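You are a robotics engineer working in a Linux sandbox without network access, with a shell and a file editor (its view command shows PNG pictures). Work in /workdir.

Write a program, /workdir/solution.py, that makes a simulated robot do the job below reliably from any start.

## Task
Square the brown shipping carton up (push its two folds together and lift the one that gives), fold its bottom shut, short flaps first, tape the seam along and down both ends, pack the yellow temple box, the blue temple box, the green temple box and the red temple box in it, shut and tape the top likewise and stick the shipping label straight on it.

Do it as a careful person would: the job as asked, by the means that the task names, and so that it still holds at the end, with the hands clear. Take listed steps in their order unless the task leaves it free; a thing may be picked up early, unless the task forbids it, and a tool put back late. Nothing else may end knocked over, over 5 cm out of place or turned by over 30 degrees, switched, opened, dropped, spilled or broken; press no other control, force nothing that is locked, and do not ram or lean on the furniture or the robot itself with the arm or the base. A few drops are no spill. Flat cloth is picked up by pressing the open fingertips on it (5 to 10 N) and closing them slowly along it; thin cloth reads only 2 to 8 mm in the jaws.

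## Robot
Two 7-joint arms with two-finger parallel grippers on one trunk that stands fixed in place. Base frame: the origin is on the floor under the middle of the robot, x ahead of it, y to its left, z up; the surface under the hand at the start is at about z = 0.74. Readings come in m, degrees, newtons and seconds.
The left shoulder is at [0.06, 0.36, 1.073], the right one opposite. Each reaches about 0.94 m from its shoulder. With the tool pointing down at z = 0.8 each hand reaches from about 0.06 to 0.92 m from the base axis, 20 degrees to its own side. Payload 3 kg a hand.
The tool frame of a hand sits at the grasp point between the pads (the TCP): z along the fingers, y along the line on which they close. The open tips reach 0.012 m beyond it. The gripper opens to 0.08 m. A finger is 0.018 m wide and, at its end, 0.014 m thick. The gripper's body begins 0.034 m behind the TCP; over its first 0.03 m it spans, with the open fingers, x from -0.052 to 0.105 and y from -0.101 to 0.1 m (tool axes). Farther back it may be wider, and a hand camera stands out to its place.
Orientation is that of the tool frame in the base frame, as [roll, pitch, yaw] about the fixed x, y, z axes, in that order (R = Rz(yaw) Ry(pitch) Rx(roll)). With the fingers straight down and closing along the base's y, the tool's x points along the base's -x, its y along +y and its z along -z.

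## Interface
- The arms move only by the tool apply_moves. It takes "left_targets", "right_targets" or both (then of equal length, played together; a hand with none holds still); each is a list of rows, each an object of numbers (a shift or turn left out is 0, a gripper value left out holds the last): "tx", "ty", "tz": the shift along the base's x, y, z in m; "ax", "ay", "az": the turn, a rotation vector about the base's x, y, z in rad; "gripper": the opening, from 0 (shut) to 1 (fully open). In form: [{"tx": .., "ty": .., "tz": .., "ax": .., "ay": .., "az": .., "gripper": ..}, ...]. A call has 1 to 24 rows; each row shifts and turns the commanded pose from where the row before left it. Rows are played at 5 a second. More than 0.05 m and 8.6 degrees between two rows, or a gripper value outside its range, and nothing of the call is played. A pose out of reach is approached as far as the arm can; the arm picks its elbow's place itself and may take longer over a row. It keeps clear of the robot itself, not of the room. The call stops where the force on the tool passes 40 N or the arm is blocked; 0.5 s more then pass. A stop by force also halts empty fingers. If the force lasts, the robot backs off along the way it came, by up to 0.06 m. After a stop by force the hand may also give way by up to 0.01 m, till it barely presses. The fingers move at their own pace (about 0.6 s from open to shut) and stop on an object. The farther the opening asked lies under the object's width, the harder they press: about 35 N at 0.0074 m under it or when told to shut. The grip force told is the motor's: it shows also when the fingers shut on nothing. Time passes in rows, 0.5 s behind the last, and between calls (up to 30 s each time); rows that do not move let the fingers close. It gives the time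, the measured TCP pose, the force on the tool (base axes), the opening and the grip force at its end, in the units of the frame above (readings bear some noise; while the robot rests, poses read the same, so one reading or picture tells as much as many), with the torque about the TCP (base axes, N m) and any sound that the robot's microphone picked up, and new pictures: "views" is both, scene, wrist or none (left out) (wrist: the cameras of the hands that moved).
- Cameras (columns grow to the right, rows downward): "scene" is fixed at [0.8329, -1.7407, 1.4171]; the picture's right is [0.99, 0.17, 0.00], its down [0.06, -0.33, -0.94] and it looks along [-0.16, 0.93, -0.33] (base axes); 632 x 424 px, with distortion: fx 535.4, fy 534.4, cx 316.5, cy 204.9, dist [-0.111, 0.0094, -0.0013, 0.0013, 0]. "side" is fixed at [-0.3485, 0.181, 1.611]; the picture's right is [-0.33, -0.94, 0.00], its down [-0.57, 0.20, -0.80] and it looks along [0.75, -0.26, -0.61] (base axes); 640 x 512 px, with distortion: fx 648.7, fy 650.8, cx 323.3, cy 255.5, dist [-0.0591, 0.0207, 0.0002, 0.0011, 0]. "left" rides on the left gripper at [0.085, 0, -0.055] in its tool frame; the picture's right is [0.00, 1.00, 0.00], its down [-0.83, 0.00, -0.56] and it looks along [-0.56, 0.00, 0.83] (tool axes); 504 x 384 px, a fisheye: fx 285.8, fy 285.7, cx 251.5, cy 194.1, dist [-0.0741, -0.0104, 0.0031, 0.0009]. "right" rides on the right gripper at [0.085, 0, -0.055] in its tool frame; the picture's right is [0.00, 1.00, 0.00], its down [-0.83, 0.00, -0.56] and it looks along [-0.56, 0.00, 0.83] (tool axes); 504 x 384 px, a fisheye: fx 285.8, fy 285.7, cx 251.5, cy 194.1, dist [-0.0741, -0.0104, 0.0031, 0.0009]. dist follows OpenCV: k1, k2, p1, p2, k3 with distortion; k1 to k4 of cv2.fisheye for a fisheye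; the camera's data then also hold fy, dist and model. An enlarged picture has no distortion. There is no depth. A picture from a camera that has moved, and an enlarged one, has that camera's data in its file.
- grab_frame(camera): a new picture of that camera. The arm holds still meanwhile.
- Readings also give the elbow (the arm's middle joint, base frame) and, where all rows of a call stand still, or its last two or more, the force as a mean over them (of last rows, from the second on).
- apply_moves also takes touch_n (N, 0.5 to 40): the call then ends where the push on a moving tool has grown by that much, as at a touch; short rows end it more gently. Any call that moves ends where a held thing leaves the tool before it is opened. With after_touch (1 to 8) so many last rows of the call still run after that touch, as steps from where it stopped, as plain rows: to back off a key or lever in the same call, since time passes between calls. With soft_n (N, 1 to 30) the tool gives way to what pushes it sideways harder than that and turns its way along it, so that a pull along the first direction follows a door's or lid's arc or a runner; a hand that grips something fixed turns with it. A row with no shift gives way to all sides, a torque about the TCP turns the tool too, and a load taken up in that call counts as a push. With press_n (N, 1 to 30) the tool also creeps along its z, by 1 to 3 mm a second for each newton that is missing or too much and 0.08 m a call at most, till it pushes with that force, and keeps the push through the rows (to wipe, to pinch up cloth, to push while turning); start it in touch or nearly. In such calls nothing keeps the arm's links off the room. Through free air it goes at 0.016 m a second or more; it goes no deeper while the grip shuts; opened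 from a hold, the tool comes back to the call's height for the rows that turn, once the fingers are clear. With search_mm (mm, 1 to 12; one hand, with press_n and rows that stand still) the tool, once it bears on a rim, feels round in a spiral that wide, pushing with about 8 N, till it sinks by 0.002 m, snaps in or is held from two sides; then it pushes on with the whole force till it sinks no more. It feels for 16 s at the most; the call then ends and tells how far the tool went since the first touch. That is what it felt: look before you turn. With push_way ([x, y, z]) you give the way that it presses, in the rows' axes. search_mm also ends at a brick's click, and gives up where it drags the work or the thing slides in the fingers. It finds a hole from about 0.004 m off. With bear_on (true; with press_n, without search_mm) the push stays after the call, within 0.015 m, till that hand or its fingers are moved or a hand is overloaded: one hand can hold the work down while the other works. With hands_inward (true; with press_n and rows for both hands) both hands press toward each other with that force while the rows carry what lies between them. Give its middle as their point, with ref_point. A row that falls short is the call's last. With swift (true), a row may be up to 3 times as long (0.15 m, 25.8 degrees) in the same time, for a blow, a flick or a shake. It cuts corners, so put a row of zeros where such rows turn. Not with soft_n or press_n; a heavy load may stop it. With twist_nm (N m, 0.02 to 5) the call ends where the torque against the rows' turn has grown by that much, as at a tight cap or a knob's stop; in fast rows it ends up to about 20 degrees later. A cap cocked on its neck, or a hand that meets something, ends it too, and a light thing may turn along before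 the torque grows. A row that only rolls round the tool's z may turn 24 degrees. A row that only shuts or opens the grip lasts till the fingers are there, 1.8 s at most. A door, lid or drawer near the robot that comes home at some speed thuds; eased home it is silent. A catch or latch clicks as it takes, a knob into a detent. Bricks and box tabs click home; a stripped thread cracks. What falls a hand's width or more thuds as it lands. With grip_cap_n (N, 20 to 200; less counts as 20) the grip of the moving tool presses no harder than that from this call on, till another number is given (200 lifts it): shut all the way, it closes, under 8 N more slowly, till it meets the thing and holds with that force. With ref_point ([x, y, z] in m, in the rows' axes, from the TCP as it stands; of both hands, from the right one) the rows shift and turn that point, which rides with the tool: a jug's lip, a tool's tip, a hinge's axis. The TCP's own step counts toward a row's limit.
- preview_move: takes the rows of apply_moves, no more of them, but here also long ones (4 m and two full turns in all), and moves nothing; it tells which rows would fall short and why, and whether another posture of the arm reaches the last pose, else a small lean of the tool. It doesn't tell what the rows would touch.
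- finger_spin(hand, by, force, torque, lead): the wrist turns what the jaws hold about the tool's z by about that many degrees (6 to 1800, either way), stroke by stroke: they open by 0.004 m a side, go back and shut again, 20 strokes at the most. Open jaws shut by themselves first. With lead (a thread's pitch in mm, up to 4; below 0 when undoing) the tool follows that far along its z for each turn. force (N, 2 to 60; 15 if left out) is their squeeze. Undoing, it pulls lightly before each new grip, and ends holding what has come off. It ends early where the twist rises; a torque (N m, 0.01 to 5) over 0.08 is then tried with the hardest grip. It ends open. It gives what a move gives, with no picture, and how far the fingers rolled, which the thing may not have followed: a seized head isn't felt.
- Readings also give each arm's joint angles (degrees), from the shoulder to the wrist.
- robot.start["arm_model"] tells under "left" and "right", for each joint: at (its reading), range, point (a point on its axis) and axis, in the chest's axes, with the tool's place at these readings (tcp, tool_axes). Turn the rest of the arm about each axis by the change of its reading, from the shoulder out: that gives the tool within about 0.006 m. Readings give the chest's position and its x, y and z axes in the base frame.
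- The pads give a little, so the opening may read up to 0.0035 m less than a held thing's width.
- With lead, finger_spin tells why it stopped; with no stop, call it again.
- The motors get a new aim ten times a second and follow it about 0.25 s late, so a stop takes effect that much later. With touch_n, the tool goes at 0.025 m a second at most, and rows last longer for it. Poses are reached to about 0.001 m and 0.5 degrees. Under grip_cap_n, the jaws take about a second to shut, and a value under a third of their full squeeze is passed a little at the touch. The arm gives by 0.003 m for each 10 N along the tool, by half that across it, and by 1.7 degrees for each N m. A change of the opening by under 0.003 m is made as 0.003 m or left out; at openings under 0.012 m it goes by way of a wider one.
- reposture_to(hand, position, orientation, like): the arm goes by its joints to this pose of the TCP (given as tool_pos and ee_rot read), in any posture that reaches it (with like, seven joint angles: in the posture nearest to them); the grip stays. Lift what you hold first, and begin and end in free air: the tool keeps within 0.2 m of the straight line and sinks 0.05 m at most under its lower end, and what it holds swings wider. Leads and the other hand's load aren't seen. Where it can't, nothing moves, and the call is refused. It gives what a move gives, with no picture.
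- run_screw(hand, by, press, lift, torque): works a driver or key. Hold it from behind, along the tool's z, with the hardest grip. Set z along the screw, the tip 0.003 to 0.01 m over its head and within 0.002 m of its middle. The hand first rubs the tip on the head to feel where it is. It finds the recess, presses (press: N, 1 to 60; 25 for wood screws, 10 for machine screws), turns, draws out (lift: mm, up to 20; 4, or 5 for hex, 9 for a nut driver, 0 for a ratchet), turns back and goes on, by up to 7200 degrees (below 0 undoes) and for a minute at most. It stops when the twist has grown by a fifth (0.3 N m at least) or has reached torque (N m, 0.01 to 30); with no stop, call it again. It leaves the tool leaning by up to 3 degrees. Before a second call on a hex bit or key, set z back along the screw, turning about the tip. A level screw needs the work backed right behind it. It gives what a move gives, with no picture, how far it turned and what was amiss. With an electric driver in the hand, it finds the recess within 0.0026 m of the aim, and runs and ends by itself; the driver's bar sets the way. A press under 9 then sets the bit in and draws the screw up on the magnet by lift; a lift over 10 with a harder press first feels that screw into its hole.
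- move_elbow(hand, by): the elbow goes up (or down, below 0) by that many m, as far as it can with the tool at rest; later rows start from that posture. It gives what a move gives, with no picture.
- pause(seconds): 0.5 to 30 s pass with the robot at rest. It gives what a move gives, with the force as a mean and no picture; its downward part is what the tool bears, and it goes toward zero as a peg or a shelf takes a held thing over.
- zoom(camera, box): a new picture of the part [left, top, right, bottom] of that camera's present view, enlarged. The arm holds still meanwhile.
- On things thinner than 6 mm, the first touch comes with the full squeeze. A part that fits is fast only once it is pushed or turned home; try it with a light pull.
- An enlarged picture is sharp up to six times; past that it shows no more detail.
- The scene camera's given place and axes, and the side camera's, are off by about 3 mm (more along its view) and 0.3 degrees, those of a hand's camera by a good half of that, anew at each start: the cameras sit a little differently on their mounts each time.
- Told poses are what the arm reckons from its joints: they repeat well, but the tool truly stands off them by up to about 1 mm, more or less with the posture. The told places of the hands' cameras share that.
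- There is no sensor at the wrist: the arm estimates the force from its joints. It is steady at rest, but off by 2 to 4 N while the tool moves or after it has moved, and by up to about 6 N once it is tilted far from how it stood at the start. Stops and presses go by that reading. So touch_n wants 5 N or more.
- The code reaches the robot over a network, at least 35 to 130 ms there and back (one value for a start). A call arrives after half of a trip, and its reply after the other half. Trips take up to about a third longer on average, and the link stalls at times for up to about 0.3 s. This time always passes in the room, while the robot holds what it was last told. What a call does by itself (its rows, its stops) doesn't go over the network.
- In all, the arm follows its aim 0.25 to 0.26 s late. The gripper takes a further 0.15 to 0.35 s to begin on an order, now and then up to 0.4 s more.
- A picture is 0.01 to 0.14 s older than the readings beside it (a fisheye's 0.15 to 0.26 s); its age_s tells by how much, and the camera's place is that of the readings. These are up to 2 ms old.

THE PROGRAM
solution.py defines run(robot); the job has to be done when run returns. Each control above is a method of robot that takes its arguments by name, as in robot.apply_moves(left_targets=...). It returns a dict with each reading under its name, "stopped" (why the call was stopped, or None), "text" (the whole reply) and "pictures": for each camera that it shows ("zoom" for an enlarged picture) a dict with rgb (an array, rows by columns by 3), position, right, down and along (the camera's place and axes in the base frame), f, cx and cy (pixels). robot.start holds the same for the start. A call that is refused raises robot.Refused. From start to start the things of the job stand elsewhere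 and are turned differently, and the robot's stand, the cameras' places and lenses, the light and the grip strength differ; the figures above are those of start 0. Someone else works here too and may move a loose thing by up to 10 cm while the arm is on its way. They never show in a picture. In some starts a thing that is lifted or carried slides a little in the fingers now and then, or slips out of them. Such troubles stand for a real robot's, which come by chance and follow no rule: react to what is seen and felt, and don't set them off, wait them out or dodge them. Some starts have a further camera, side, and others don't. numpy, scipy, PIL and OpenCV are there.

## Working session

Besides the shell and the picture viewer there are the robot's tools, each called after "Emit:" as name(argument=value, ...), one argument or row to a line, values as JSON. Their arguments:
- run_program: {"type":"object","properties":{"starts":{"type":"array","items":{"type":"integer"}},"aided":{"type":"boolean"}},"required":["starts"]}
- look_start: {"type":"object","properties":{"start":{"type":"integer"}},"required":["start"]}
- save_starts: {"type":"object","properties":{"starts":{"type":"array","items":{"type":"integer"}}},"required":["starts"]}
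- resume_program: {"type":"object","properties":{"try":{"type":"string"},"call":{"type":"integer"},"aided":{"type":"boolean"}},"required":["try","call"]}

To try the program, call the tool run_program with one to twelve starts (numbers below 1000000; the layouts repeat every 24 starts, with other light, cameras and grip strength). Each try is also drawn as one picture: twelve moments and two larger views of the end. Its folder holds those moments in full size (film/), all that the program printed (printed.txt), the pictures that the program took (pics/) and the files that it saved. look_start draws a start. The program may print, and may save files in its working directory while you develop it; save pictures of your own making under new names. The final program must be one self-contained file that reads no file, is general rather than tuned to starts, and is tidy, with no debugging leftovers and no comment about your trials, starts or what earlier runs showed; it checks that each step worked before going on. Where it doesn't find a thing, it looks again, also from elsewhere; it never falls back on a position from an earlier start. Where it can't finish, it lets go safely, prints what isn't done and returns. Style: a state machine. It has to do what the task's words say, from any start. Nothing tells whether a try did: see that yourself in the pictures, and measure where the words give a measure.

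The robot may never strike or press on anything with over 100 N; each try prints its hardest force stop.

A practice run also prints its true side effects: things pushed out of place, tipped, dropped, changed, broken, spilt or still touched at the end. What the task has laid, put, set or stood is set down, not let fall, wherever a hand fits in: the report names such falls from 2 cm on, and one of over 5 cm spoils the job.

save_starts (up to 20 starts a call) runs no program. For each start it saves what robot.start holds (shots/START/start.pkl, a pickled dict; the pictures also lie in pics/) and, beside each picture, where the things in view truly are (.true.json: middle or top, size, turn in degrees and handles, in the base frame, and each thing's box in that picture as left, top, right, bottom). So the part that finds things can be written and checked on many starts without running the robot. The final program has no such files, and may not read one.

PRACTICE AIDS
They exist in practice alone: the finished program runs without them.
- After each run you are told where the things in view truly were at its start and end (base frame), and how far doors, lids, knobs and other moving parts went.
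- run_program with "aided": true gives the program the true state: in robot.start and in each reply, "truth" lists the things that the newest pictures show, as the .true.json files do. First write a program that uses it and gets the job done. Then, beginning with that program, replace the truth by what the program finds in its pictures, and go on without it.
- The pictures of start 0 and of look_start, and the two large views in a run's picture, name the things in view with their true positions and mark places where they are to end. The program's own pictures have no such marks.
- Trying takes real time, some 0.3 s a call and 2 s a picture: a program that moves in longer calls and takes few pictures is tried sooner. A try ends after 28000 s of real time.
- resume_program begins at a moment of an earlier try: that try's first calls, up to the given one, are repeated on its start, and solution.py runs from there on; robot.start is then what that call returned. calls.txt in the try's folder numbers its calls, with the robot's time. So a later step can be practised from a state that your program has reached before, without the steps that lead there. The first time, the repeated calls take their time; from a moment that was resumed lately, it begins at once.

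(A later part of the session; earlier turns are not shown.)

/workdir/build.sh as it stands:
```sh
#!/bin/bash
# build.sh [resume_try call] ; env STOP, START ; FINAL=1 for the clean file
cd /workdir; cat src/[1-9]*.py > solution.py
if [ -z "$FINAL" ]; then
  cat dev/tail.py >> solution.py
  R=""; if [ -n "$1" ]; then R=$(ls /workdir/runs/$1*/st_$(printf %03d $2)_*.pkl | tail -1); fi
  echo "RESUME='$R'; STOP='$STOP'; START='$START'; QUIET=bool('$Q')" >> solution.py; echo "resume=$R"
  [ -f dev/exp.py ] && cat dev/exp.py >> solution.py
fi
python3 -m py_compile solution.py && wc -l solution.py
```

```bash
cd /workdir; cat src/10_geometry.py src/20_models.py src/40_arms.py
```

```text
"""Erect, tape, pack, seal and label a shipping carton with two arms.

The job is a state machine (class Job). Everything is found with the hand cameras, by fitting
the outlines of simple solid models to the colours in the pictures. Units: m, degrees, N.
"""
import collections
import contextlib
import functools
import itertools
import re

import cv2
import numpy as np
from scipy.spatial.transform import Rotation

TABLE_Z = 0.74
SHOULDER = {"left": np.array([0.06, 0.36, 1.073]), "right": np.array([0.06, -0.36, 1.073])}
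OTHER = {"left": "right", "right": "left"}


class Trouble(Exception):
    """A step did not go as it should."""


# ---------------------------------------------------------------- geometry

X, Y, Z = EYE = np.eye(3)


def vec(*values):
    return np.array(values, float)


def unit(v):
    return v / np.linalg.norm(v)


def sin(degrees):
    return np.sin(np.radians(degrees))


def cos(degrees):
    return np.cos(np.radians(degrees))


def bearing(v):
    return np.degrees(np.arctan2(v[1], v[0]))


def wrap(angle, period=360):
    return (angle + period / 2) % period - period / 2


def rot(axis, degrees):
    k = np.array([[0, -axis[2], axis[1]], [axis[2], 0, -axis[0]], [-axis[1], axis[0], 0]])
    return EYE + sin(degrees) * k + (1 - cos(degrees)) * k @ k


def aim(yaw, pitch=0, roll=0):
    """Tool axes: fingers down, leaning by pitch toward yaw and by roll to the left of it.
    The hand camera is on the side away from yaw."""
    return rot(Z, yaw) @ rot(Y, -pitch) @ rot(X, roll) @ np.diag([-1.0, 1.0, -1.0])


class Pose:
    """A place and an orientation. Called with local coordinates, it gives the parent's."""

    def __init__(self, p=(0, 0, 0), R=EYE):
        self.p, self.R = np.array(p, float), R

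    def __call__(self, *point):
        return np.asarray(point if len(point) == 3 else point[0], float) @ self.R.T + self.p

    def __matmul__(self, inner):
        return Pose(self(inner.p), self.R @ inner.R)

    def local(self, points):
        return (np.asarray(points) - self.p) @ self.R

    def inverse(self):
        return Pose(-self.p @ self.R, self.R.T)

    def at(self, x, y, z, R=EYE, point=(0, 0, 0)):
        """The pose with the local axes R whose own `point` lies at the local place x, y, z."""
        return self @ Pose(vec(x, y, z) - R @ point, R)

    def moved(self, shift):
        return Pose(self.p + shift, self.R)

    @property
    def yaw(self):
        return bearing(self.R[:, 0])


def on_table(x, y, yaw, height=0.0):
    return Pose((x, y, TABLE_Z + height), rot(Z, yaw))


def turn_between(a, b):
    return Rotation.from_matrix(b.R @ a.R.T).as_rotvec()


def between(a, b, share):
    return Pose(a.p + share * (b.p - a.p), Rotation.from_rotvec(share * turn_between(a, b)).as_matrix() @ a.R)


CORNERS = np.array(list(itertools.product((0, 1), repeat=3)))


class Block:
    """A cuboid from low to high in the axes of a pose."""

    def __init__(self, pose, low, high):
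        self.pose, self.low, self.high = pose, np.array(low, float), np.array(high, float)

    def corners(self):
        return self.pose(self.low + CORNERS * (self.high - self.low))

    def distance(self, points):
        """Signed distance of the nearest of the points; below 0 is inside."""
        p = self.pose.local(points)
        d = np.maximum(self.low - p, p - self.high)
        return (np.linalg.norm(np.maximum(d, 0), axis=1) + np.minimum(d.max(axis=1), 0)).min()

    def skin(self, spacing=0.012):
        counts = np.ceil((self.high - self.low) / spacing).astype(int) + 1
        grid = np.array(list(itertools.product(*[np.linspace(0, 1, n) for n in counts])))
        return self.pose(self.low + grid[((grid == 0) | (grid == 1)).any(axis=1)] * (self.high - self.low))


def cylinder(pose, x, y, radius, half):
    return pose([(x + radius * cos(a), y + radius * sin(a), z) for a in range(0, 360, 15) for z in (-half, half)])


# ---------------------------------------------------------------- models

TIP = vec(0, 0, 0.012)             # the end of the fingers, in tool axes
HEEL = vec(0.009, 0, 0.012)        # its edge on the camera's side
TOE = vec(-0.009, 0, 0.012)        # its other edge
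FINGER = 0.0135                    # a fingertip's thickness
CAMERA = vec(0.085, 0, -0.055)
STROKE = 0.08


def hand_blocks(pose, opening):
    blocks = [Block(pose, (-0.03, -0.101, -0.107), (0.03, 0.101, -0.035)),
              Block(pose, (-0.052, -0.03, -0.081), (-0.03, 0.03, -0.044)),
              Block(pose, (0.03, -0.015, -0.083), (0.112, 0.015, -0.048)),
              Block(pose, (-0.045, -0.045, -0.26), (0.045, 0.045, -0.107))]
    for side in (pose, pose.at(0, 0, 0, rot(Z, 180))):
        blocks += [Block(side, (-0.009, opening / 2, -0.012), (0.009, opening / 2 + FINGER, 0.012)),
                   Block(side, (-0.009, opening / 2, -0.035), (0.009, opening / 2 + 0.026, -0.012))]
    return blocks


@functools.cache
def hand_skin(opening):
    return np.vstack([block.skin() for block in hand_blocks(Pose(), opening)])


def slack(hand, pose):
    """How much farther the arm could stretch toward this pose of its tool."""
    flange = pose(0, 0, -0.207) - SHOULDER[hand]
    along = flange @ pose.R[:, 2]
    return 0.70 - np.hypot(along, np.sqrt(max(flange @ flange - along ** 2, 0)) - 0.088)


def wrist_spin(pose):
    """How far the right hand, fingers down, is turned from the middle of its wrist's range."""
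    return wrap(bearing(-pose.R[:, 0]) - bearing(pose.p - SHOULDER["right"]) - 45)


def within_reach(hand, pose, margin=0.015):
    """The pose, drawn toward the shoulder as far as the arm needs it."""
    return pose.moved(unit((SHOULDER[hand] - pose.p) * (1, 1, 0)) * max(margin - slack(hand, pose), 0))


def looking_at(target, distance, R):
    """The tool pose with the axes R whose camera has the target amid its free view."""
    return Pose(target - R @ (CAMERA + distance * vec(-sin(20), 0, cos(20))), R)


def clearance(points, obstacles):
    return min(block.distance(points) for block in obstacles)


# The carton's axes: x along the seam to the right, y away from the robot, z up.
LONG, SHORT = 0.240, 0.170         # inside
WALL, FLAP, BOARD = 0.101, 0.086, 0.0035
INSET = 0.004                      # the short flaps' creases lie this far inside the long ones'
AXIS = 0.075                       # the carton is turned over about an axis this far from its bottom


def tube(pose, shear=90, upper=(0, 0, 0, 0), lower=(0, 0, 0, 0)):
    """The carton's boards around a pose in the middle of its walls. The flaps' angles count
    inward from straight and are listed for the near, right, far and left wall."""
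    a, b = X * LONG / 2, vec(cos(shear), sin(shear), 0) * SHORT / 2
    ring = [-a - b, a - b, a + b, -a + b]
    boards = []
    for i in range(4):
        start, side = ring[i], ring[(i + 1) % 4] - ring[i]
        wall = pose.at(*start, rot(Z, bearing(side)))
        length, half = np.linalg.norm(side), WALL / 2 - INSET * (i % 2)
        boards.append(Block(wall, (0, -BOARD, -half), (length, 0, half)))
        for sign, fold in ((1, upper[i]), (-1, lower[i])):
            crease = wall.at(0, -BOARD / 2, sign * half, rot(X, 90 - sign * (90 + fold)))
            boards.append(Block(crease, (0.002, -BOARD / 2, 0), (length - 0.002, BOARD / 2, FLAP)))
    return boards


def lying_carton(pose, shear):
    """The carton on its long wall, whose middle is the pose, with the bottom flaps to the robot."""
    return tube(pose.at(SHORT / 2 * cos(shear), 0, BOARD + SHORT / 2 * sin(shear), rot(X, 90)), shear)


class Carton:
    """The standing carton: on its top flaps with the bottom up, or upright on its shut bottom."""

    def __init__(self, pose, upright, shear=90, flaps=(0, 0, 0, 0)):
        self.pose, self.upright, self.shear, self.flaps = pose, upright, shear, np.array(flaps, float)
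        self.waist = WALL / 2 + (BOARD / 2 if upright else FLAP)
        self.crease = self.waist + WALL / 2
        self.top = self.crease + BOARD / 2

    def folded(self, flap, angle):
        return Carton(self.pose, self.upright, self.shear, np.where(np.arange(4) == flap, angle, self.flaps))

    def boards(self):
        return tube(self.pose.at(0, 0, self.waist), self.shear, self.flaps, [90 * self.upright] * 4)


def flap_grips(pose, shear, lift=0.0, offset=0.0):
    """Both hands at the rims of the short flaps of a carton that stands bottom up."""
    across = vec(cos(shear), sin(shear), 0)
    half = vec(LONG / 2 + BOARD / 2 * sin(shear), -BOARD / 2 * cos(shear), 0) - 0.01 * across
    middle = Z * (WALL + 2 * FLAP - INSET - 0.005 + lift) - offset * across
    return pose.at(*(middle - half), aim(shear - 180, -19)), pose.at(*(middle + half), aim(shear, 10))


BOX = vec(0.116, 0.042, 0.034)
BOX_POSTURES = (BOX, BOX[[0, 2, 1]])
PACKING_PITCH = -7                 # leaning so, the hand fits the carton and its wrist clears the flaps
PACKING_ORDER = ("yellow", "blue", "green", "red")


def box_block(pose, size=BOX):
    return Block(pose, size * (-0.5, -0.5, 0), size * (0.5, 0.5, 1))


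def box_grip(block, end=0, offset=0.007, pitch=PACKING_PITCH):
    return block.pose.at(0, 0, 0, rot(Z, end)).at(offset, 0, block.high[2] - 0.006, aim(0, pitch))


# The tape gun's axes: x along the handle toward the head, z up as it lies; from the handle's middle.
GUN_HEIGHT = 0.029
ROLLER, ROLLER_RADIUS = vec(0.235, -0.0325, 0), 0.012
GUN_MIDDLE = vec(0.094, 0.018, 0)
GUN_HUB = vec(0.1315, 0.0268, 0.0229)     # the middle of the roll's face, where a low knob stands
GUN_PIVOT = vec(0.16, 0.03, 0)     # it turns about this point when its handle is pushed sideways
GUN_GRIP = Pose((0.045, 0, 0.004), aim(180, -29))    # here the handle's end bears on the hand's body
ROLLER_BITE = 0.0033               # pressed this far, the arm's give bears on the roller with 6 N or more
END = LONG / 2 + BOARD             # the seam's ends


def gun_shapes(pose):
    return [Block(pose, (-0.06, -0.011, -0.016), (0.065, 0.011, 0.016)).corners(),
            cylinder(pose, 0.130, 0.027, 0.0535, 0.024)]


def gun_red_shapes(pose):
    """The rounded handle and the face of the roll's hub."""
    rounding = [(0.0619 + 0.0077 * cos(t), side * (0.0032 + 0.0077 * cos(t)), 0.0051 + 0.0077 * sin(t))
                for t in (0, 30, 60, 90) for side in (-1, 1)]
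    return [pose(rounding + [(-0.06, y, z) for _, y, z in rounding]),
            cylinder(pose.at(*GUN_HUB), 0, 0, 0.0364, 0)]


def gun_blocks(pose):
    return [Block(pose, (-0.06, -0.011, -0.03), (0.08, 0.011, 0.016)),
            Block(pose, (0.075, -0.045, -0.03), (0.25, 0.081, 0.028))]


def swung(gun, angle):
    return gun.at(*GUN_PIVOT, rot(Z, angle), GUN_PIVOT)


def ease_of_taking(gun):
    """By how much the right arm's reach and its wrist's range allow the grip on the lying gun."""
    askew = abs(wrap(gun.yaw - bearing(gun.p - SHOULDER["right"]) - 37))
    return min(0.012, slack("right", gun @ GUN_GRIP), 0.0025 * (12 - askew))


LABEL = vec(0.114, 0.076, 0.0)
FEEDER_TOP = 0.075


def feeder_blocks(label):
    """The feeder and the label on it. The label's x runs along it, away from the free end."""
    return [Block(label, (-0.035, -0.06, -FEEDER_TOP), (0.085, 0.06, 0.002)),
            Block(label, -LABEL / 2 - Z * 0.004, LABEL / 2 + Z * 0.002)]


def out_from_under(label, block):
    """The level shift that takes a block out from under the label's free and sticky end."""
    x, y, _ = label.local(block.skin()).T
    depth = x[(x < 0) & (np.abs(y) < LABEL[1] / 2 + 0.008)] + LABEL[0] / 2 + 0.01
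    return -label.R[:, 0] * depth.max(initial=0)


def pinching(label, x, z):
    """The right hand with one fingertip over the other, x from a label's free end and z above it."""
    return label.at(x - LABEL[0] / 2, 0, z, rot(Z, -90) @ aim(0, 0, 45) @ rot(Z, 180), TIP)


def corners_of(blocks):
    return [block.corners() for block in blocks]


# ---------------------------------------------------------------- the arms

class Arms:
    """The robot's controls, by poses instead of rows."""

    def __init__(self, robot):
        self.robot, self.now, self.sounds = robot, dict(robot.start), ""
        self.target = {hand: self.pose(hand) for hand in SHOULDER}
        self.white = {hand: white_of(robot.start["pictures"][hand]) for hand in SHOULDER}

    def call(self, control, **arguments):
        try:
            reply = getattr(self.robot, control)(**arguments)
        except self.robot.Refused as refusal:
            raise Trouble(f"the robot refused {control}: {refusal}") from None
        self.now.update(reply)
        self.sounds += f" {reply.get('heard') or ''}"
        return reply

    def pose(self, hand):
        R = Rotation.from_euler("xyz", self.now[hand + "_ee_rot"], degrees=True).as_matrix()
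        return Pose(self.now[hand + "_tool_pos"], R)

    def force(self, hand):
        return np.array(self.now[hand + "_ft_force"])

    def opening(self, hand):
        return self.now[hand + "_width"]

    def joints(self, hand):
        return self.now[hand + "_joint angles"]

    def holds_board(self, hand):
        return 0.0015 < self.opening(hand) < 0.009

    def listen(self):
        """What the microphone picked up since it was last asked."""
        sounds, self.sounds = self.sounds, ""
        return sounds

    def move(self, step=0.04, turn=7.0, rest=0, jaws=None, left=None, right=None, leeway=0.003, **options):
        """Lead the hands through their poses, both in step, by at most `step` and `turn` a row.
        `jaws` gives openings to take on the way, `leeway` how far a row may be out of reach.
        True if a touch that was asked for ended it."""
        paths = {hand: path if isinstance(path, list) else [path]
                 for hand, path in (("left", left), ("right", right)) if path is not None}
        rows, at = {hand: [] for hand in paths}, dict(self.target)
        for i in range(max(map(len, paths.values()))):
            goals = {hand: path[min(i, len(path) - 1)] for hand, path in paths.items()}
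            legs = {hand: np.r_[goal.p - at[hand].p, turn_between(at[hand], goal)] for hand, goal in goals.items()}
            count = int(max(max(np.linalg.norm(leg[:3]) / step, np.degrees(np.linalg.norm(leg[3:])) / turn)
                            for leg in legs.values()) * 0.9999) + 1
            for hand, leg in legs.items():
                row = dict(zip(("tx", "ty", "tz", "ax", "ay", "az"), map(float, leg / count)))
                rows[hand] += [dict(row) for _ in range(count)]
            at.update(goals)
        for hand in paths:
            rows[hand] += [{"tx": 0.0} for _ in range(rest)]
            if jaws and hand in jaws:
                rows[hand][0]["gripper"] = float(np.clip(jaws[hand] / STROKE, 0, 1))
        total, misses = len(next(iter(rows.values()))), []
        for first in range(0, total, 24):
            reply = self.call("apply_moves", **{f"{h}_targets": rows[h][first:first + 24] for h in rows}, **options)
            misses += [max(float(metres), float(degrees) * 0.001) for metres, degrees in
                       re.findall(r"short by ([\d.]+) m and ([\d.]+) degrees", reply["text"])]
            if reply["stopped"] or max(misses, default=0) > leeway:
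                self.settle(*paths)
                if "touch_n" in options and "changed" in (reply["stopped"] or ""):
                    return True
                raise Trouble(reply["stopped"] or "a pose is out of reach")
        self.target = at
        if misses:
            self.settle(*paths)
        return False

    def settle(self, *hands):
        """Go on from where the hands truly are."""
        self.target.update({hand: self.pose(hand) for hand in hands})

    def fly(self, **arguments):
        """A move that ends in free air."""
        self.move(leeway=0.03, **arguments)
        self.settle(*[hand for hand in SHOULDER if arguments.get(hand) is not None
                      and np.linalg.norm(self.pose(hand).p - self.target[hand].p) > 0.003])

    def grip(self, **openings):
        """Set the jaws, and wait till they are there."""
        self.call("apply_moves", **{f"{hand}_targets": [{"gripper": float(np.clip(opening / STROKE, 0, 1))}]
                                    for hand, opening in openings.items()})

    def reposture(self, hand, pose, like, halvings=2):
        """Go by the joints to a pose; where the robot finds no way, by way of a pose halfway."""
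        angles = Rotation.from_matrix(pose.R).as_euler("xyz", degrees=True)
        try:
            reply = self.call("reposture_to", hand=hand, position=pose.p.tolist(), orientation=angles.tolist(),
                              like=[float(angle) for angle in like])
        except Trouble:
            if not halvings:
                raise
            halfway = between(self.pose(hand), pose, 0.5).moved(Z * 0.03)
            self.reposture(hand, halfway, np.add(self.joints(hand), like) / 2, halvings - 1)
            return self.reposture(hand, pose, like, halvings - 1)
        self.settle(hand)
        if reply["stopped"]:
            raise Trouble(reply["stopped"])
        self.target[hand] = pose

    def shot(self, hand, last_row=FINGER_ROW):
        picture = self.call("grab_frame", camera=hand)["pictures"][hand]
        other = self.pose(OTHER[hand])
        hiding = [Block(b.pose, b.low - 0.008, b.high + 0.008).corners()
                  for b in hand_blocks(other, self.opening(OTHER[hand]))]
        joints = (other(0, 0, -0.2), np.array(self.now[OTHER[hand] + "_elbow"]))
        hiding.append(np.vstack([joint + (CORNERS - 0.5) * 0.17 for joint in joints]))
        return Shot(picture, self.white[hand], hiding, last_row)
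```

```bash
cd /workdir; mkdir -p hist/src_092; cp src/* hist/src_092/; FINAL=1 ./build.sh
```

```text
1969 solution.py
```

Emit:
run_program(
  starts=[168,169,170,171,172,173,175,176,177,178,179,180],
)

```text
start 168: the program ran to its end; ended at 1226 s after 593 calls; force stops 0; side effects: none; picture: runs/092_start168/film.png
truly, at the start (base frame, m): brown shipping carton middle [0.6, -0.251, 0.742], turned -34.0 degrees; yellow temple box middle [0.392, -0.103, 0.757], turned 36.0 degrees; brown shipping carton inside top [0.575, -0.288, 0.828], turned -34.0 degrees; blue temple box middle [0.375, -0.013, 0.757], turned 55.0 degrees; green temple box middle [0.531, -0.035, 0.757], turned 52.0 degrees; red temple box middle [0.486, 0.065, 0.757], turned -86.0 degrees; shipping label middle [0.595, 0.126, 0.815], turned -38.0 degrees; label feeder middle [0.611, 0.146, 0.777], turned -38.0 degrees; brown shipping carton left bottom flap middle [0.52, -0.306, 0.749], turned to 0.0 degrees (shut 90.0, open 0.0); brown shipping carton front bottom flap middle [0.547, -0.329, 0.742], turned to 0.0 degrees (shut 90.0, open 0.0); brown shipping carton left wall middle [0.57, -0.231, 0.749], turned to 2.0 degrees (shut 90.0, open 0.0); brown shipping carton left top flap middle [0.621, -0.157, 0.749], turned to 0.0 degrees (shut 90.0, open 0.0); brown shipping carton front top flap middle [0.652, -0.173, 0.742], turned to 0.0 degrees (shut 90.0, open 0.0); brown shipping carton back bottom flap middle [0.688, -0.423, 0.752], turned to 0.0 degrees (shut 90.0, open 0.0)
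truly, at the end (base frame, m): brown shipping carton middle [0.663, -0.213, 0.792], turned -59.0 degrees; yellow temple box middle [0.552, -0.171, 0.764], turned 36.0 degrees; brown shipping carton inside top [0.588, -0.257, 0.748], turned -59.0 degrees; blue temple box middle [0.649, -0.335, 0.764], turned 29.0 degrees; green temple box middle [0.631, -0.297, 0.764], turned 29.0 degrees; red temple box middle [0.598, -0.24, 0.76], turned -149.0 degrees; shipping label middle [0.637, -0.254, 0.845], turned 31.0 degrees; brown shipping carton right top flap middle [0.628, -0.329, 0.839], turned to 89.9 degrees (shut 90.0, open 0.0); brown shipping carton back top flap middle [0.554, -0.285, 0.843], turned to 90.0 degrees (shut 90.0, open 0.0); brown shipping carton back wall middle [0.517, -0.307, 0.792], turned to 92.2 degrees (shut 90.0, open 0.0); brown shipping carton right wall middle [0.652, -0.365, 0.792], turned to 87.8 degrees (shut 90.0, open 0.0); brown shipping carton front top flap middle [0.626, -0.235, 0.843], turned to 90.2 degrees (shut 90.0, open 0.0); brown shipping carton left top flap middle [0.551, -0.192, 0.839], turned to 89.9 degrees (shut 90.0, open 0.0); brown shipping carton right bottom flap middle [0.628, -0.329, 0.745], turned to 89.7 degrees (shut 90.0, open 0.0); brown shipping carton back bottom flap middle [0.554, -0.285, 0.742], turned to 90.0 degrees (shut 90.0, open 0.0)
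truly, parts that move: brown shipping carton left bottom flap turns from 90 (shut) to 0 (open) degrees: 0 at the start, -0.3 to 128.8 on the way, 89.7 at the end; brown shipping carton front bottom flap turns from 90 (shut) to 0 (open) degrees: 0 at the start, -1.5 to 90.3 on the way, 90 at the end; brown shipping carton left wall turns from 90 (shut) to 0 (open) degrees: 2 at the start, 2 to 132 on the way, 87.8 at the end; brown shipping carton left top flap turns from 90 (shut) to 0 (open) degrees: 0 at the start, -0.9 to 132.8 on the way, 89.9 at the end; brown shipping carton front top flap turns from 90 (shut) to 0 (open) degrees: 0 at the start, -4.7 to 90.3 on the way, 90.2 at the end; brown shipping carton back bottom flap turns from 90 (shut) to 0 (open) degrees: 0 at the start, -5.2 to 90.3 on the way, 90 at the end; brown shipping carton right wall turns from 90 (shut) to 0 (open) degrees: 2 at the start, 2 to 132 on the way, 87.8 at the end; brown shipping carton right bottom flap turns from 90 (shut) to 0 (open) degrees: -0 at the start, -0 to 130.3 on the way, 89.7 at the end
tape_left_end: the tape gun sits badly in the jaws
The carton is packed, taped and labelled.

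start 169: the program ran to its end; ended at 1058 s after 518 calls; force stops 0; side effects: none; picture: runs/092_start169/film.png
truly, at the start (base frame, m): brown shipping carton middle [0.662, -0.24, 0.742], turned -54.0 degrees; yellow temple box middle [0.437, -0.193, 0.757], turned 55.0 degrees; brown shipping carton inside top [0.626, -0.266, 0.828], turned -54.0 degrees; blue temple box middle [0.346, -0.128, 0.757], turned 177.0 degrees; green temple box middle [0.534, -0.054, 0.757], turned -9.0 degrees; red temple box middle [0.437, -0.006, 0.757], turned 48.0 degrees; shipping label middle [0.621, 0.03, 0.815], turned -55.0 degrees; brown shipping carton left bottom flap middle [0.569, -0.264, 0.749], turned to 0.0 degrees (shut 90.0, open 0.0); brown shipping carton front bottom flap middle [0.586, -0.295, 0.742], turned to 0.0 degrees (shut 90.0, open 0.0); label feeder middle [0.642, 0.045, 0.777], turned -55.0 degrees; brown shipping carton back bottom flap middle [0.686, -0.433, 0.752], turned to 0.0 degrees (shut 90.0, open 0.0); brown shipping carton left wall middle [0.641, -0.212, 0.749], turned to 2.0 degrees (shut 90.0, open 0.0); brown shipping carton right bottom flap middle [0.71, -0.459, 0.745], turned to -0.0 degrees (shut 90.0, open 0.0); brown shipping carton back wall middle [0.762, -0.378, 0.752], turned to 178.0 degrees (shut 90.0, open 0.0); brown shipping carton right wall middle [0.783, -0.406, 0.745], turned to 2.0 degrees (shut 90.0, open 0.0); brown shipping carton left top flap middle [0.714, -0.159, 0.749], turned to 0.0 degrees (shut 90.0, open 0.0)
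truly, at the end (base frame, m): brown shipping carton middle [0.627, -0.253, 0.792], turned -60.0 degrees; yellow temple box middle [0.517, -0.208, 0.764], turned 35.0 degrees; brown shipping carton inside top [0.552, -0.296, 0.748], turned -60.0 degrees; blue temple box middle [0.611, -0.375, 0.764], turned -152.0 degrees; green temple box middle [0.593, -0.337, 0.764], turned 29.0 degrees; red temple box middle [0.558, -0.275, 0.762], turned 32.0 degrees; shipping label middle [0.597, -0.291, 0.845], turned 31.0 degrees; brown shipping carton right top flap middle [0.591, -0.367, 0.839], turned to 89.9 degrees (shut 90.0, open 0.0); brown shipping carton back top flap middle [0.516, -0.322, 0.843], turned to 90.0 degrees (shut 90.0, open 0.0); brown shipping carton right wall middle [0.614, -0.404, 0.792], turned to 88.3 degrees (shut 90.0, open 0.0); brown shipping carton back wall middle [0.479, -0.344, 0.792], turned to 91.7 degrees (shut 90.0, open 0.0); brown shipping carton front top flap middle [0.589, -0.274, 0.843], turned to 90.1 degrees (shut 90.0, open 0.0); brown shipping carton left top flap middle [0.514, -0.23, 0.839], turned to 89.9 degrees (shut 90.0, open 0.0); brown shipping carton right bottom flap middle [0.591, -0.367, 0.745], turned to 89.7 degrees (shut 90.0, open 0.0); brown shipping carton back bottom flap middle [0.516, -0.322, 0.742], turned to 90.0 degrees (shut 90.0, open 0.0); brown shipping carton left wall middle [0.492, -0.193, 0.792], turned to 88.3 degrees (shut 90.0, open 0.0)
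truly, parts that move: brown shipping carton left bottom flap turns from 90 (shut) to 0 (open) degrees: 0 at the start, -0.4 to 129 on the way, 89.7 at the end; brown shipping carton front bottom flap turns from 90 (shut) to 0 (open) degrees: 0 at the start, -1.5 to 90.3 on the way, 90 at the end; brown shipping carton back bottom flap turns from 90 (shut) to 0 (open) degrees: 0 at the start, -4.6 to 90.3 on the way, 90 at the end; brown shipping carton left wall turns from 90 (shut) to 0 (open) degrees: 2 at the start, 2 to 132.3 on the way, 88.3 at the end; brown shipping carton right bottom flap turns from 90 (shut) to 0 (open) degrees: -0 at the start, -0.7 to 131.6 on the way, 89.7 at the end; brown shipping carton back wall turns from 90 (shut) to 0 (open) degrees: 178 at the start, 47.7 to 178 on the way, 91.7 at the end; brown shipping carton right wall turns from 90 (shut) to 0 (open) degrees: 2 at the start, 2 to 132.3 on the way, 88.3 at the end; brown shipping carton left top flap turns from 90 (shut) to 0 (open) degrees: 0 at the start, -1.1 to 133.1 on the way, 89.9 at the end
The carton is packed, taped and labelled.

start 170: the program ran to its end; ended at 1066 s after 529 calls; force stops 0; side effects: none; picture: runs/092_start170/film.png
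truly, at the start (base frame, m): brown shipping carton middle [0.645, -0.168, 0.742], turned -45.0 degrees; yellow temple box middle [0.473, -0.083, 0.757], turned -140.0 degrees; brown shipping carton inside top [0.613, -0.2, 0.828], turned -45.0 degrees; blue temple box middle [0.378, -0.023, 0.757], turned -103.0 degrees; green temple box middle [0.564, 0.012, 0.757], turned 46.0 degrees; red temple box middle [0.538, 0.08, 0.757], turned -134.0 degrees; shipping label middle [0.634, 0.139, 0.815], turned -45.0 degrees; label feeder middle [0.653, 0.158, 0.777], turned -45.0 degrees; brown shipping carton left bottom flap middle [0.556, -0.207, 0.749], turned to 0.0 degrees (shut 90.0, open 0.0); brown shipping carton front bottom flap middle [0.579, -0.235, 0.742], turned to 0.0 degrees (shut 90.0, open 0.0); brown shipping carton back bottom flap middle [0.699, -0.355, 0.752], turned to 0.0 degrees (shut 90.0, open 0.0); brown shipping carton left wall middle [0.62, -0.143, 0.749], turned to 2.0 degrees (shut 90.0, open 0.0); brown shipping carton right bottom flap middle [0.726, -0.377, 0.745], turned to -0.0 degrees (shut 90.0, open 0.0); brown shipping carton back wall middle [0.765, -0.288, 0.752], turned to 178.0 degrees (shut 90.0, open 0.0); brown shipping carton left top flap middle [0.684, -0.08, 0.749], turned to 0.0 degrees (shut 90.0, open 0.0); brown shipping carton right wall middle [0.79, -0.313, 0.745], turned to 2.0 degrees (shut 90.0, open 0.0)
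truly, at the end (base frame, m): brown shipping carton middle [0.699, -0.179, 0.792], turned -60.0 degrees; yellow temple box middle [0.585, -0.134, 0.764], turned -148.0 degrees; brown shipping carton inside top [0.623, -0.222, 0.748], turned -60.0 degrees; blue temple box middle [0.681, -0.29, 0.764], turned -151.0 degrees; green temple box middle [0.611, -0.167, 0.764], turned 32.0 degrees; red temple box middle [0.647, -0.224, 0.76], turned 30.0 degrees; shipping label middle [0.67, -0.216, 0.845], turned 30.0 degrees; brown shipping carton back top flap middle [0.589, -0.249, 0.843], turned to 89.9 degrees (shut 90.0, open 0.0); brown shipping carton right top flap middle [0.663, -0.294, 0.839], turned to 89.9 degrees (shut 90.0, open 0.0); brown shipping carton back wall middle [0.551, -0.271, 0.792], turned to 92.3 degrees (shut 90.0, open 0.0); brown shipping carton right wall middle [0.686, -0.33, 0.792], turned to 87.7 degrees (shut 90.0, open 0.0); brown shipping carton front top flap middle [0.661, -0.2, 0.843], turned to 90.1 degrees (shut 90.0, open 0.0)
truly, parts that move: brown shipping carton left bottom flap turns from 90 (shut) to 0 (open) degrees: 0 at the start, 0 to 134.5 on the way, 89.7 at the end; brown shipping carton front bottom flap turns from 90 (shut) to 0 (open) degrees: 0 at the start, -1.1 to 90.3 on the way, 90 at the end; brown shipping carton back bottom flap turns from 90 (shut) to 0 (open) degrees: 0 at the start, -5.2 to 90.3 on the way, 90 at the end; brown shipping carton left wall turns from 90 (shut) to 0 (open) degrees: 2 at the start, 2 to 132 on the way, 87.7 at the end; brown shipping carton right bottom flap turns from 90 (shut) to 0 (open) degrees: -0 at the start, -0 to 127.9 on the way, 89.7 at the end; brown shipping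 carton back wall turns from 90 (shut) to 0 (open) degrees: 178 at the start, 48 to 178 on the way, 92.3 at the end; brown shipping carton left top flap turns from 90 (shut) to 0 (open) degrees: 0 at the start, -0.7 to 131.5 on the way, 89.9 at the end; brown shipping carton right wall turns from 90 (shut) to 0 (open) degrees: 2 at the start, 2 to 132 on the way, 87.7 at the end
pick_box: stopped in row 4 (right hand): the held thing left the tool; the commanded pose is now the measured one
The carton is packed, taped and labelled.

start 171: the program ran to its end; ended at 1046 s after 503 calls; force stops 0; side effects: none; picture: runs/092_start171/film.png
truly, at the start (base frame, m): brown shipping carton middle [0.645, -0.168, 0.742], turned -45.0 degrees; yellow temple box middle [0.457, -0.094, 0.757], turned 47.0 degrees; brown shipping carton inside top [0.613, -0.2, 0.828], turned -45.0 degrees; blue temple box middle [0.401, -0.037, 0.757], turned 43.0 degrees; green temple box middle [0.564, 0.012, 0.757], turned 46.0 degrees; red temple box middle [0.507, 0.069, 0.757], turned 43.0 degrees; shipping label middle [0.634, 0.139, 0.815], turned -45.0 degrees; label feeder middle [0.653, 0.158, 0.777], turned -45.0 degrees; brown shipping carton left bottom flap middle [0.556, -0.207, 0.749], turned to 0.0 degrees (shut 90.0, open 0.0); brown shipping carton front bottom flap middle [0.579, -0.235, 0.742], turned to 0.0 degrees (shut 90.0, open 0.0); brown shipping carton left wall middle [0.62, -0.143, 0.749], turned to 2.0 degrees (shut 90.0, open 0.0); brown shipping carton back bottom flap middle [0.699, -0.355, 0.752], turned to 0.0 degrees (shut 90.0, open 0.0); brown shipping carton right bottom flap middle [0.726, -0.377, 0.745], turned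 to -0.0 degrees (shut 90.0, open 0.0); brown shipping carton back wall middle [0.765, -0.288, 0.752], turned to 178.0 degrees (shut 90.0, open 0.0); brown shipping carton left top flap middle [0.684, -0.08, 0.749], turned to 0.0 degrees (shut 90.0, open 0.0); brown shipping carton front top flap middle [0.711, -0.102, 0.742], turned to 0.0 degrees (shut 90.0, open 0.0)
truly, at the end (base frame, m): brown shipping carton middle [0.697, -0.181, 0.792], turned -60.0 degrees; yellow temple box middle [0.585, -0.139, 0.764], turned -144.0 degrees; brown shipping carton inside top [0.622, -0.225, 0.748], turned -60.0 degrees; blue temple box middle [0.684, -0.302, 0.764], turned 30.0 degrees; green temple box middle [0.663, -0.266, 0.764], turned -151.0 degrees; red temple box middle [0.629, -0.204, 0.762], turned 32.0 degrees; shipping label middle [0.668, -0.22, 0.845], turned 30.0 degrees; brown shipping carton back top flap middle [0.587, -0.252, 0.843], turned to 90.0 degrees (shut 90.0, open 0.0); brown shipping carton right top flap middle [0.662, -0.296, 0.839], turned to 89.9 degrees (shut 90.0, open 0.0); brown shipping carton back wall middle [0.55, -0.274, 0.792], turned to 92.1 degrees (shut 90.0, open 0.0); brown shipping carton right wall middle [0.685, -0.333, 0.792], turned to 87.9 degrees (shut 90.0, open 0.0); brown shipping carton front top flap middle [0.66, -0.203, 0.843], turned to 90.2 degrees (shut 90.0, open 0.0)
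truly, parts that move: brown shipping carton left bottom flap turns from 90 (shut) to 0 (open) degrees: 0 at the start, -0.3 to 130.6 on the way, 89.7 at the end; brown shipping carton front bottom flap turns from 90 (shut) to 0 (open) degrees: 0 at the start, -1.4 to 90.3 on the way, 90 at the end; brown shipping carton left wall turns from 90 (shut) to 0 (open) degrees: 2 at the start, 2 to 132.1 on the way, 87.9 at the end; brown shipping carton back bottom flap turns from 90 (shut) to 0 (open) degrees: 0 at the start, -4.9 to 90.3 on the way, 90 at the end; brown shipping carton right bottom flap turns from 90 (shut) to 0 (open) degrees: -0 at the start, -0 to 132 on the way, 89.7 at the end; brown shipping carton back wall turns from 90 (shut) to 0 (open) degrees: 178 at the start, 47.9 to 178 on the way, 92.1 at the end; brown shipping carton left top flap turns from 90 (shut) to 0 (open) degrees: 0 at the start, -1 to 132.1 on the way, 89.9 at the end; brown shipping carton front top flap turns from 90 (shut) to 0 (open) degrees: 0 at the start, -3.1 to 90.3 on the way, 90.2 at the end
The carton is packed, taped and labelled.

start 172: the program ran to its end; ended at 1046 s after 508 calls; force stops 0; side effects: none; picture: runs/092_start172/film.png
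truly, at the start (base frame, m): brown shipping carton middle [0.63, -0.195, 0.742], turned -51.0 degrees; yellow temple box middle [0.438, -0.14, 0.757], turned 46.0 degrees; brown shipping carton inside top [0.595, -0.223, 0.828], turned -51.0 degrees; blue temple box middle [0.366, -0.041, 0.757], turned 153.0 degrees; green temple box middle [0.527, -0.033, 0.757], turned 39.0 degrees; red temple box middle [0.476, 0.018, 0.757], turned -125.0 degrees; shipping label middle [0.616, 0.08, 0.815], turned -42.0 degrees; label feeder middle [0.633, 0.099, 0.777], turned -42.0 degrees; brown shipping carton left bottom flap middle [0.537, -0.224, 0.749], turned to 0.0 degrees (shut 90.0, open 0.0); brown shipping carton front bottom flap middle [0.556, -0.254, 0.742], turned to 0.0 degrees (shut 90.0, open 0.0); brown shipping carton left wall middle [0.608, -0.168, 0.749], turned to 2.0 degrees (shut 90.0, open 0.0); brown shipping carton back bottom flap middle [0.663, -0.386, 0.752], turned to 0.0 degrees (shut 90.0, open 0.0); brown shipping carton left top flap middle [0.678, -0.112, 0.749], turned to 0.0 degrees (shut 90.0, open 0.0); brown shipping carton right bottom flap middle [0.688, -0.411, 0.745], turned to -0.0 degrees (shut 90.0, open 0.0); brown shipping carton back wall middle [0.736, -0.328, 0.752], turned to 178.0 degrees (shut 90.0, open 0.0); brown shipping carton front top flap middle [0.703, -0.136, 0.742], turned to 0.0 degrees (shut 90.0, open 0.0)
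truly, at the end (base frame, m): brown shipping carton middle [0.661, -0.217, 0.792], turned -60.0 degrees; yellow temple box middle [0.552, -0.174, 0.764], turned 34.0 degrees; brown shipping carton inside top [0.586, -0.26, 0.748], turned -60.0 degrees; blue temple box middle [0.648, -0.337, 0.764], turned 29.0 degrees; green temple box middle [0.628, -0.3, 0.764], turned 29.0 degrees; red temple box middle [0.592, -0.239, 0.762], turned -148.0 degrees; shipping label middle [0.633, -0.256, 0.846], turned 30.0 degrees; brown shipping carton right top flap middle [0.626, -0.332, 0.839], turned to 89.9 degrees (shut 90.0, open 0.0); brown shipping carton back top flap middle [0.552, -0.288, 0.843], turned to 90.0 degrees (shut 90.0, open 0.0); brown shipping carton back wall middle [0.514, -0.31, 0.792], turned to 92.1 degrees (shut 90.0, open 0.0); brown shipping carton right wall middle [0.649, -0.368, 0.792], turned to 87.9 degrees (shut 90.0, open 0.0); brown shipping carton front top flap middle [0.624, -0.238, 0.843], turned to 90.2 degrees (shut 90.0, open 0.0); brown shipping carton left top flap middle [0.549, -0.194, 0.839], turned to 89.9 degrees (shut 90.0, open 0.0); brown shipping carton back bottom flap middle [0.552, -0.288, 0.742], turned to 90.0 degrees (shut 90.0, open 0.0)
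truly, parts that move: brown shipping carton left bottom flap turns from 90 (shut) to 0 (open) degrees: 0 at the start, 0 to 131.5 on the way, 89.7 at the end; brown shipping carton front bottom flap turns from 90 (shut) to 0 (open) degrees: 0 at the start, -1.3 to 90.3 on the way, 90 at the end; brown shipping carton left wall turns from 90 (shut) to 0 (open) degrees: 2 at the start, 2 to 131.3 on the way, 87.9 at the end; brown shipping carton back bottom flap turns from 90 (shut) to 0 (open) degrees: 0 at the start, -5 to 90.3 on the way, 90 at the end; brown shipping carton left top flap turns from 90 (shut) to 0 (open) degrees: 0 at the start, -0.9 to 134.5 on the way, 89.9 at the end; brown shipping carton right bottom flap turns from 90 (shut) to 0 (open) degrees: -0 at the start, -0.4 to 130.7 on the way, 89.7 at the end; brown shipping carton back wall turns from 90 (shut) to 0 (open) degrees: 178 at the start, 48.7 to 178 on the way, 92.1 at the end; brown shipping carton front top flap turns from 90 (shut) to 0 (open) degrees: 0 at the start, -3.4 to 90.4 on the way, 90.2 at the end
The carton is packed, taped and labelled.

start 173: the program ran to its end; ended at 1040 s after 511 calls; force stops 0; side effects: none; picture: runs/092_start173/film.png
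truly, at the start (base frame, m): brown shipping carton middle [0.602, -0.241, 0.742], turned -36.0 degrees; yellow temple box middle [0.492, -0.093, 0.757], turned 49.0 degrees; brown shipping carton inside top [0.576, -0.277, 0.828], turned -36.0 degrees; blue temple box middle [0.384, -0.05, 0.757], turned 55.0 degrees; green temple box middle [0.571, 0.023, 0.757], turned -160.0 degrees; red temple box middle [0.501, 0.105, 0.757], turned -163.0 degrees; shipping label middle [0.656, 0.141, 0.815], turned -48.0 degrees; label feeder middle [0.676, 0.158, 0.777], turned -48.0 degrees; brown shipping carton front bottom flap middle [0.547, -0.317, 0.742], turned to 0.0 degrees (shut 90.0, open 0.0); brown shipping carton left bottom flap middle [0.521, -0.294, 0.749], turned to 0.0 degrees (shut 90.0, open 0.0); brown shipping carton back bottom flap middle [0.685, -0.416, 0.752], turned to 0.0 degrees (shut 90.0, open 0.0); brown shipping carton left wall middle [0.573, -0.221, 0.749], turned to 2.0 degrees (shut 90.0, open 0.0); brown shipping carton back wall middle [0.74, -0.34, 0.752], turned to 178.0 degrees (shut 90.0, open 0.0); brown shipping carton right bottom flap middle [0.716, -0.433, 0.745], turned to -0.0 degrees (shut 90.0, open 0.0); brown shipping carton right wall middle [0.769, -0.36, 0.745], turned to 2.0 degrees (shut 90.0, open 0.0); brown shipping carton left top flap middle [0.626, -0.148, 0.749], turned to 0.0 degrees (shut 90.0, open 0.0)
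truly, at the end (base frame, m): brown shipping carton middle [0.697, -0.18, 0.792], turned -60.0 degrees; yellow temple box middle [0.586, -0.135, 0.764], turned 34.0 degrees; brown shipping carton inside top [0.622, -0.224, 0.748], turned -60.0 degrees; blue temple box middle [0.683, -0.299, 0.764], turned 28.0 degrees; green temple box middle [0.609, -0.171, 0.764], turned -146.0 degrees; red temple box middle [0.647, -0.231, 0.762], turned -148.0 degrees; shipping label middle [0.67, -0.221, 0.845], turned 30.0 degrees; brown shipping carton back top flap middle [0.588, -0.251, 0.843], turned to 90.0 degrees (shut 90.0, open 0.0); brown shipping carton right top flap middle [0.662, -0.296, 0.839], turned to 89.9 degrees (shut 90.0, open 0.0); brown shipping carton back wall middle [0.551, -0.273, 0.792], turned to 92.3 degrees (shut 90.0, open 0.0); brown shipping carton right wall middle [0.685, -0.332, 0.792], turned to 87.7 degrees (shut 90.0, open 0.0); brown shipping carton front top flap middle [0.66, -0.202, 0.843], turned to 90.2 degrees (shut 90.0, open 0.0)
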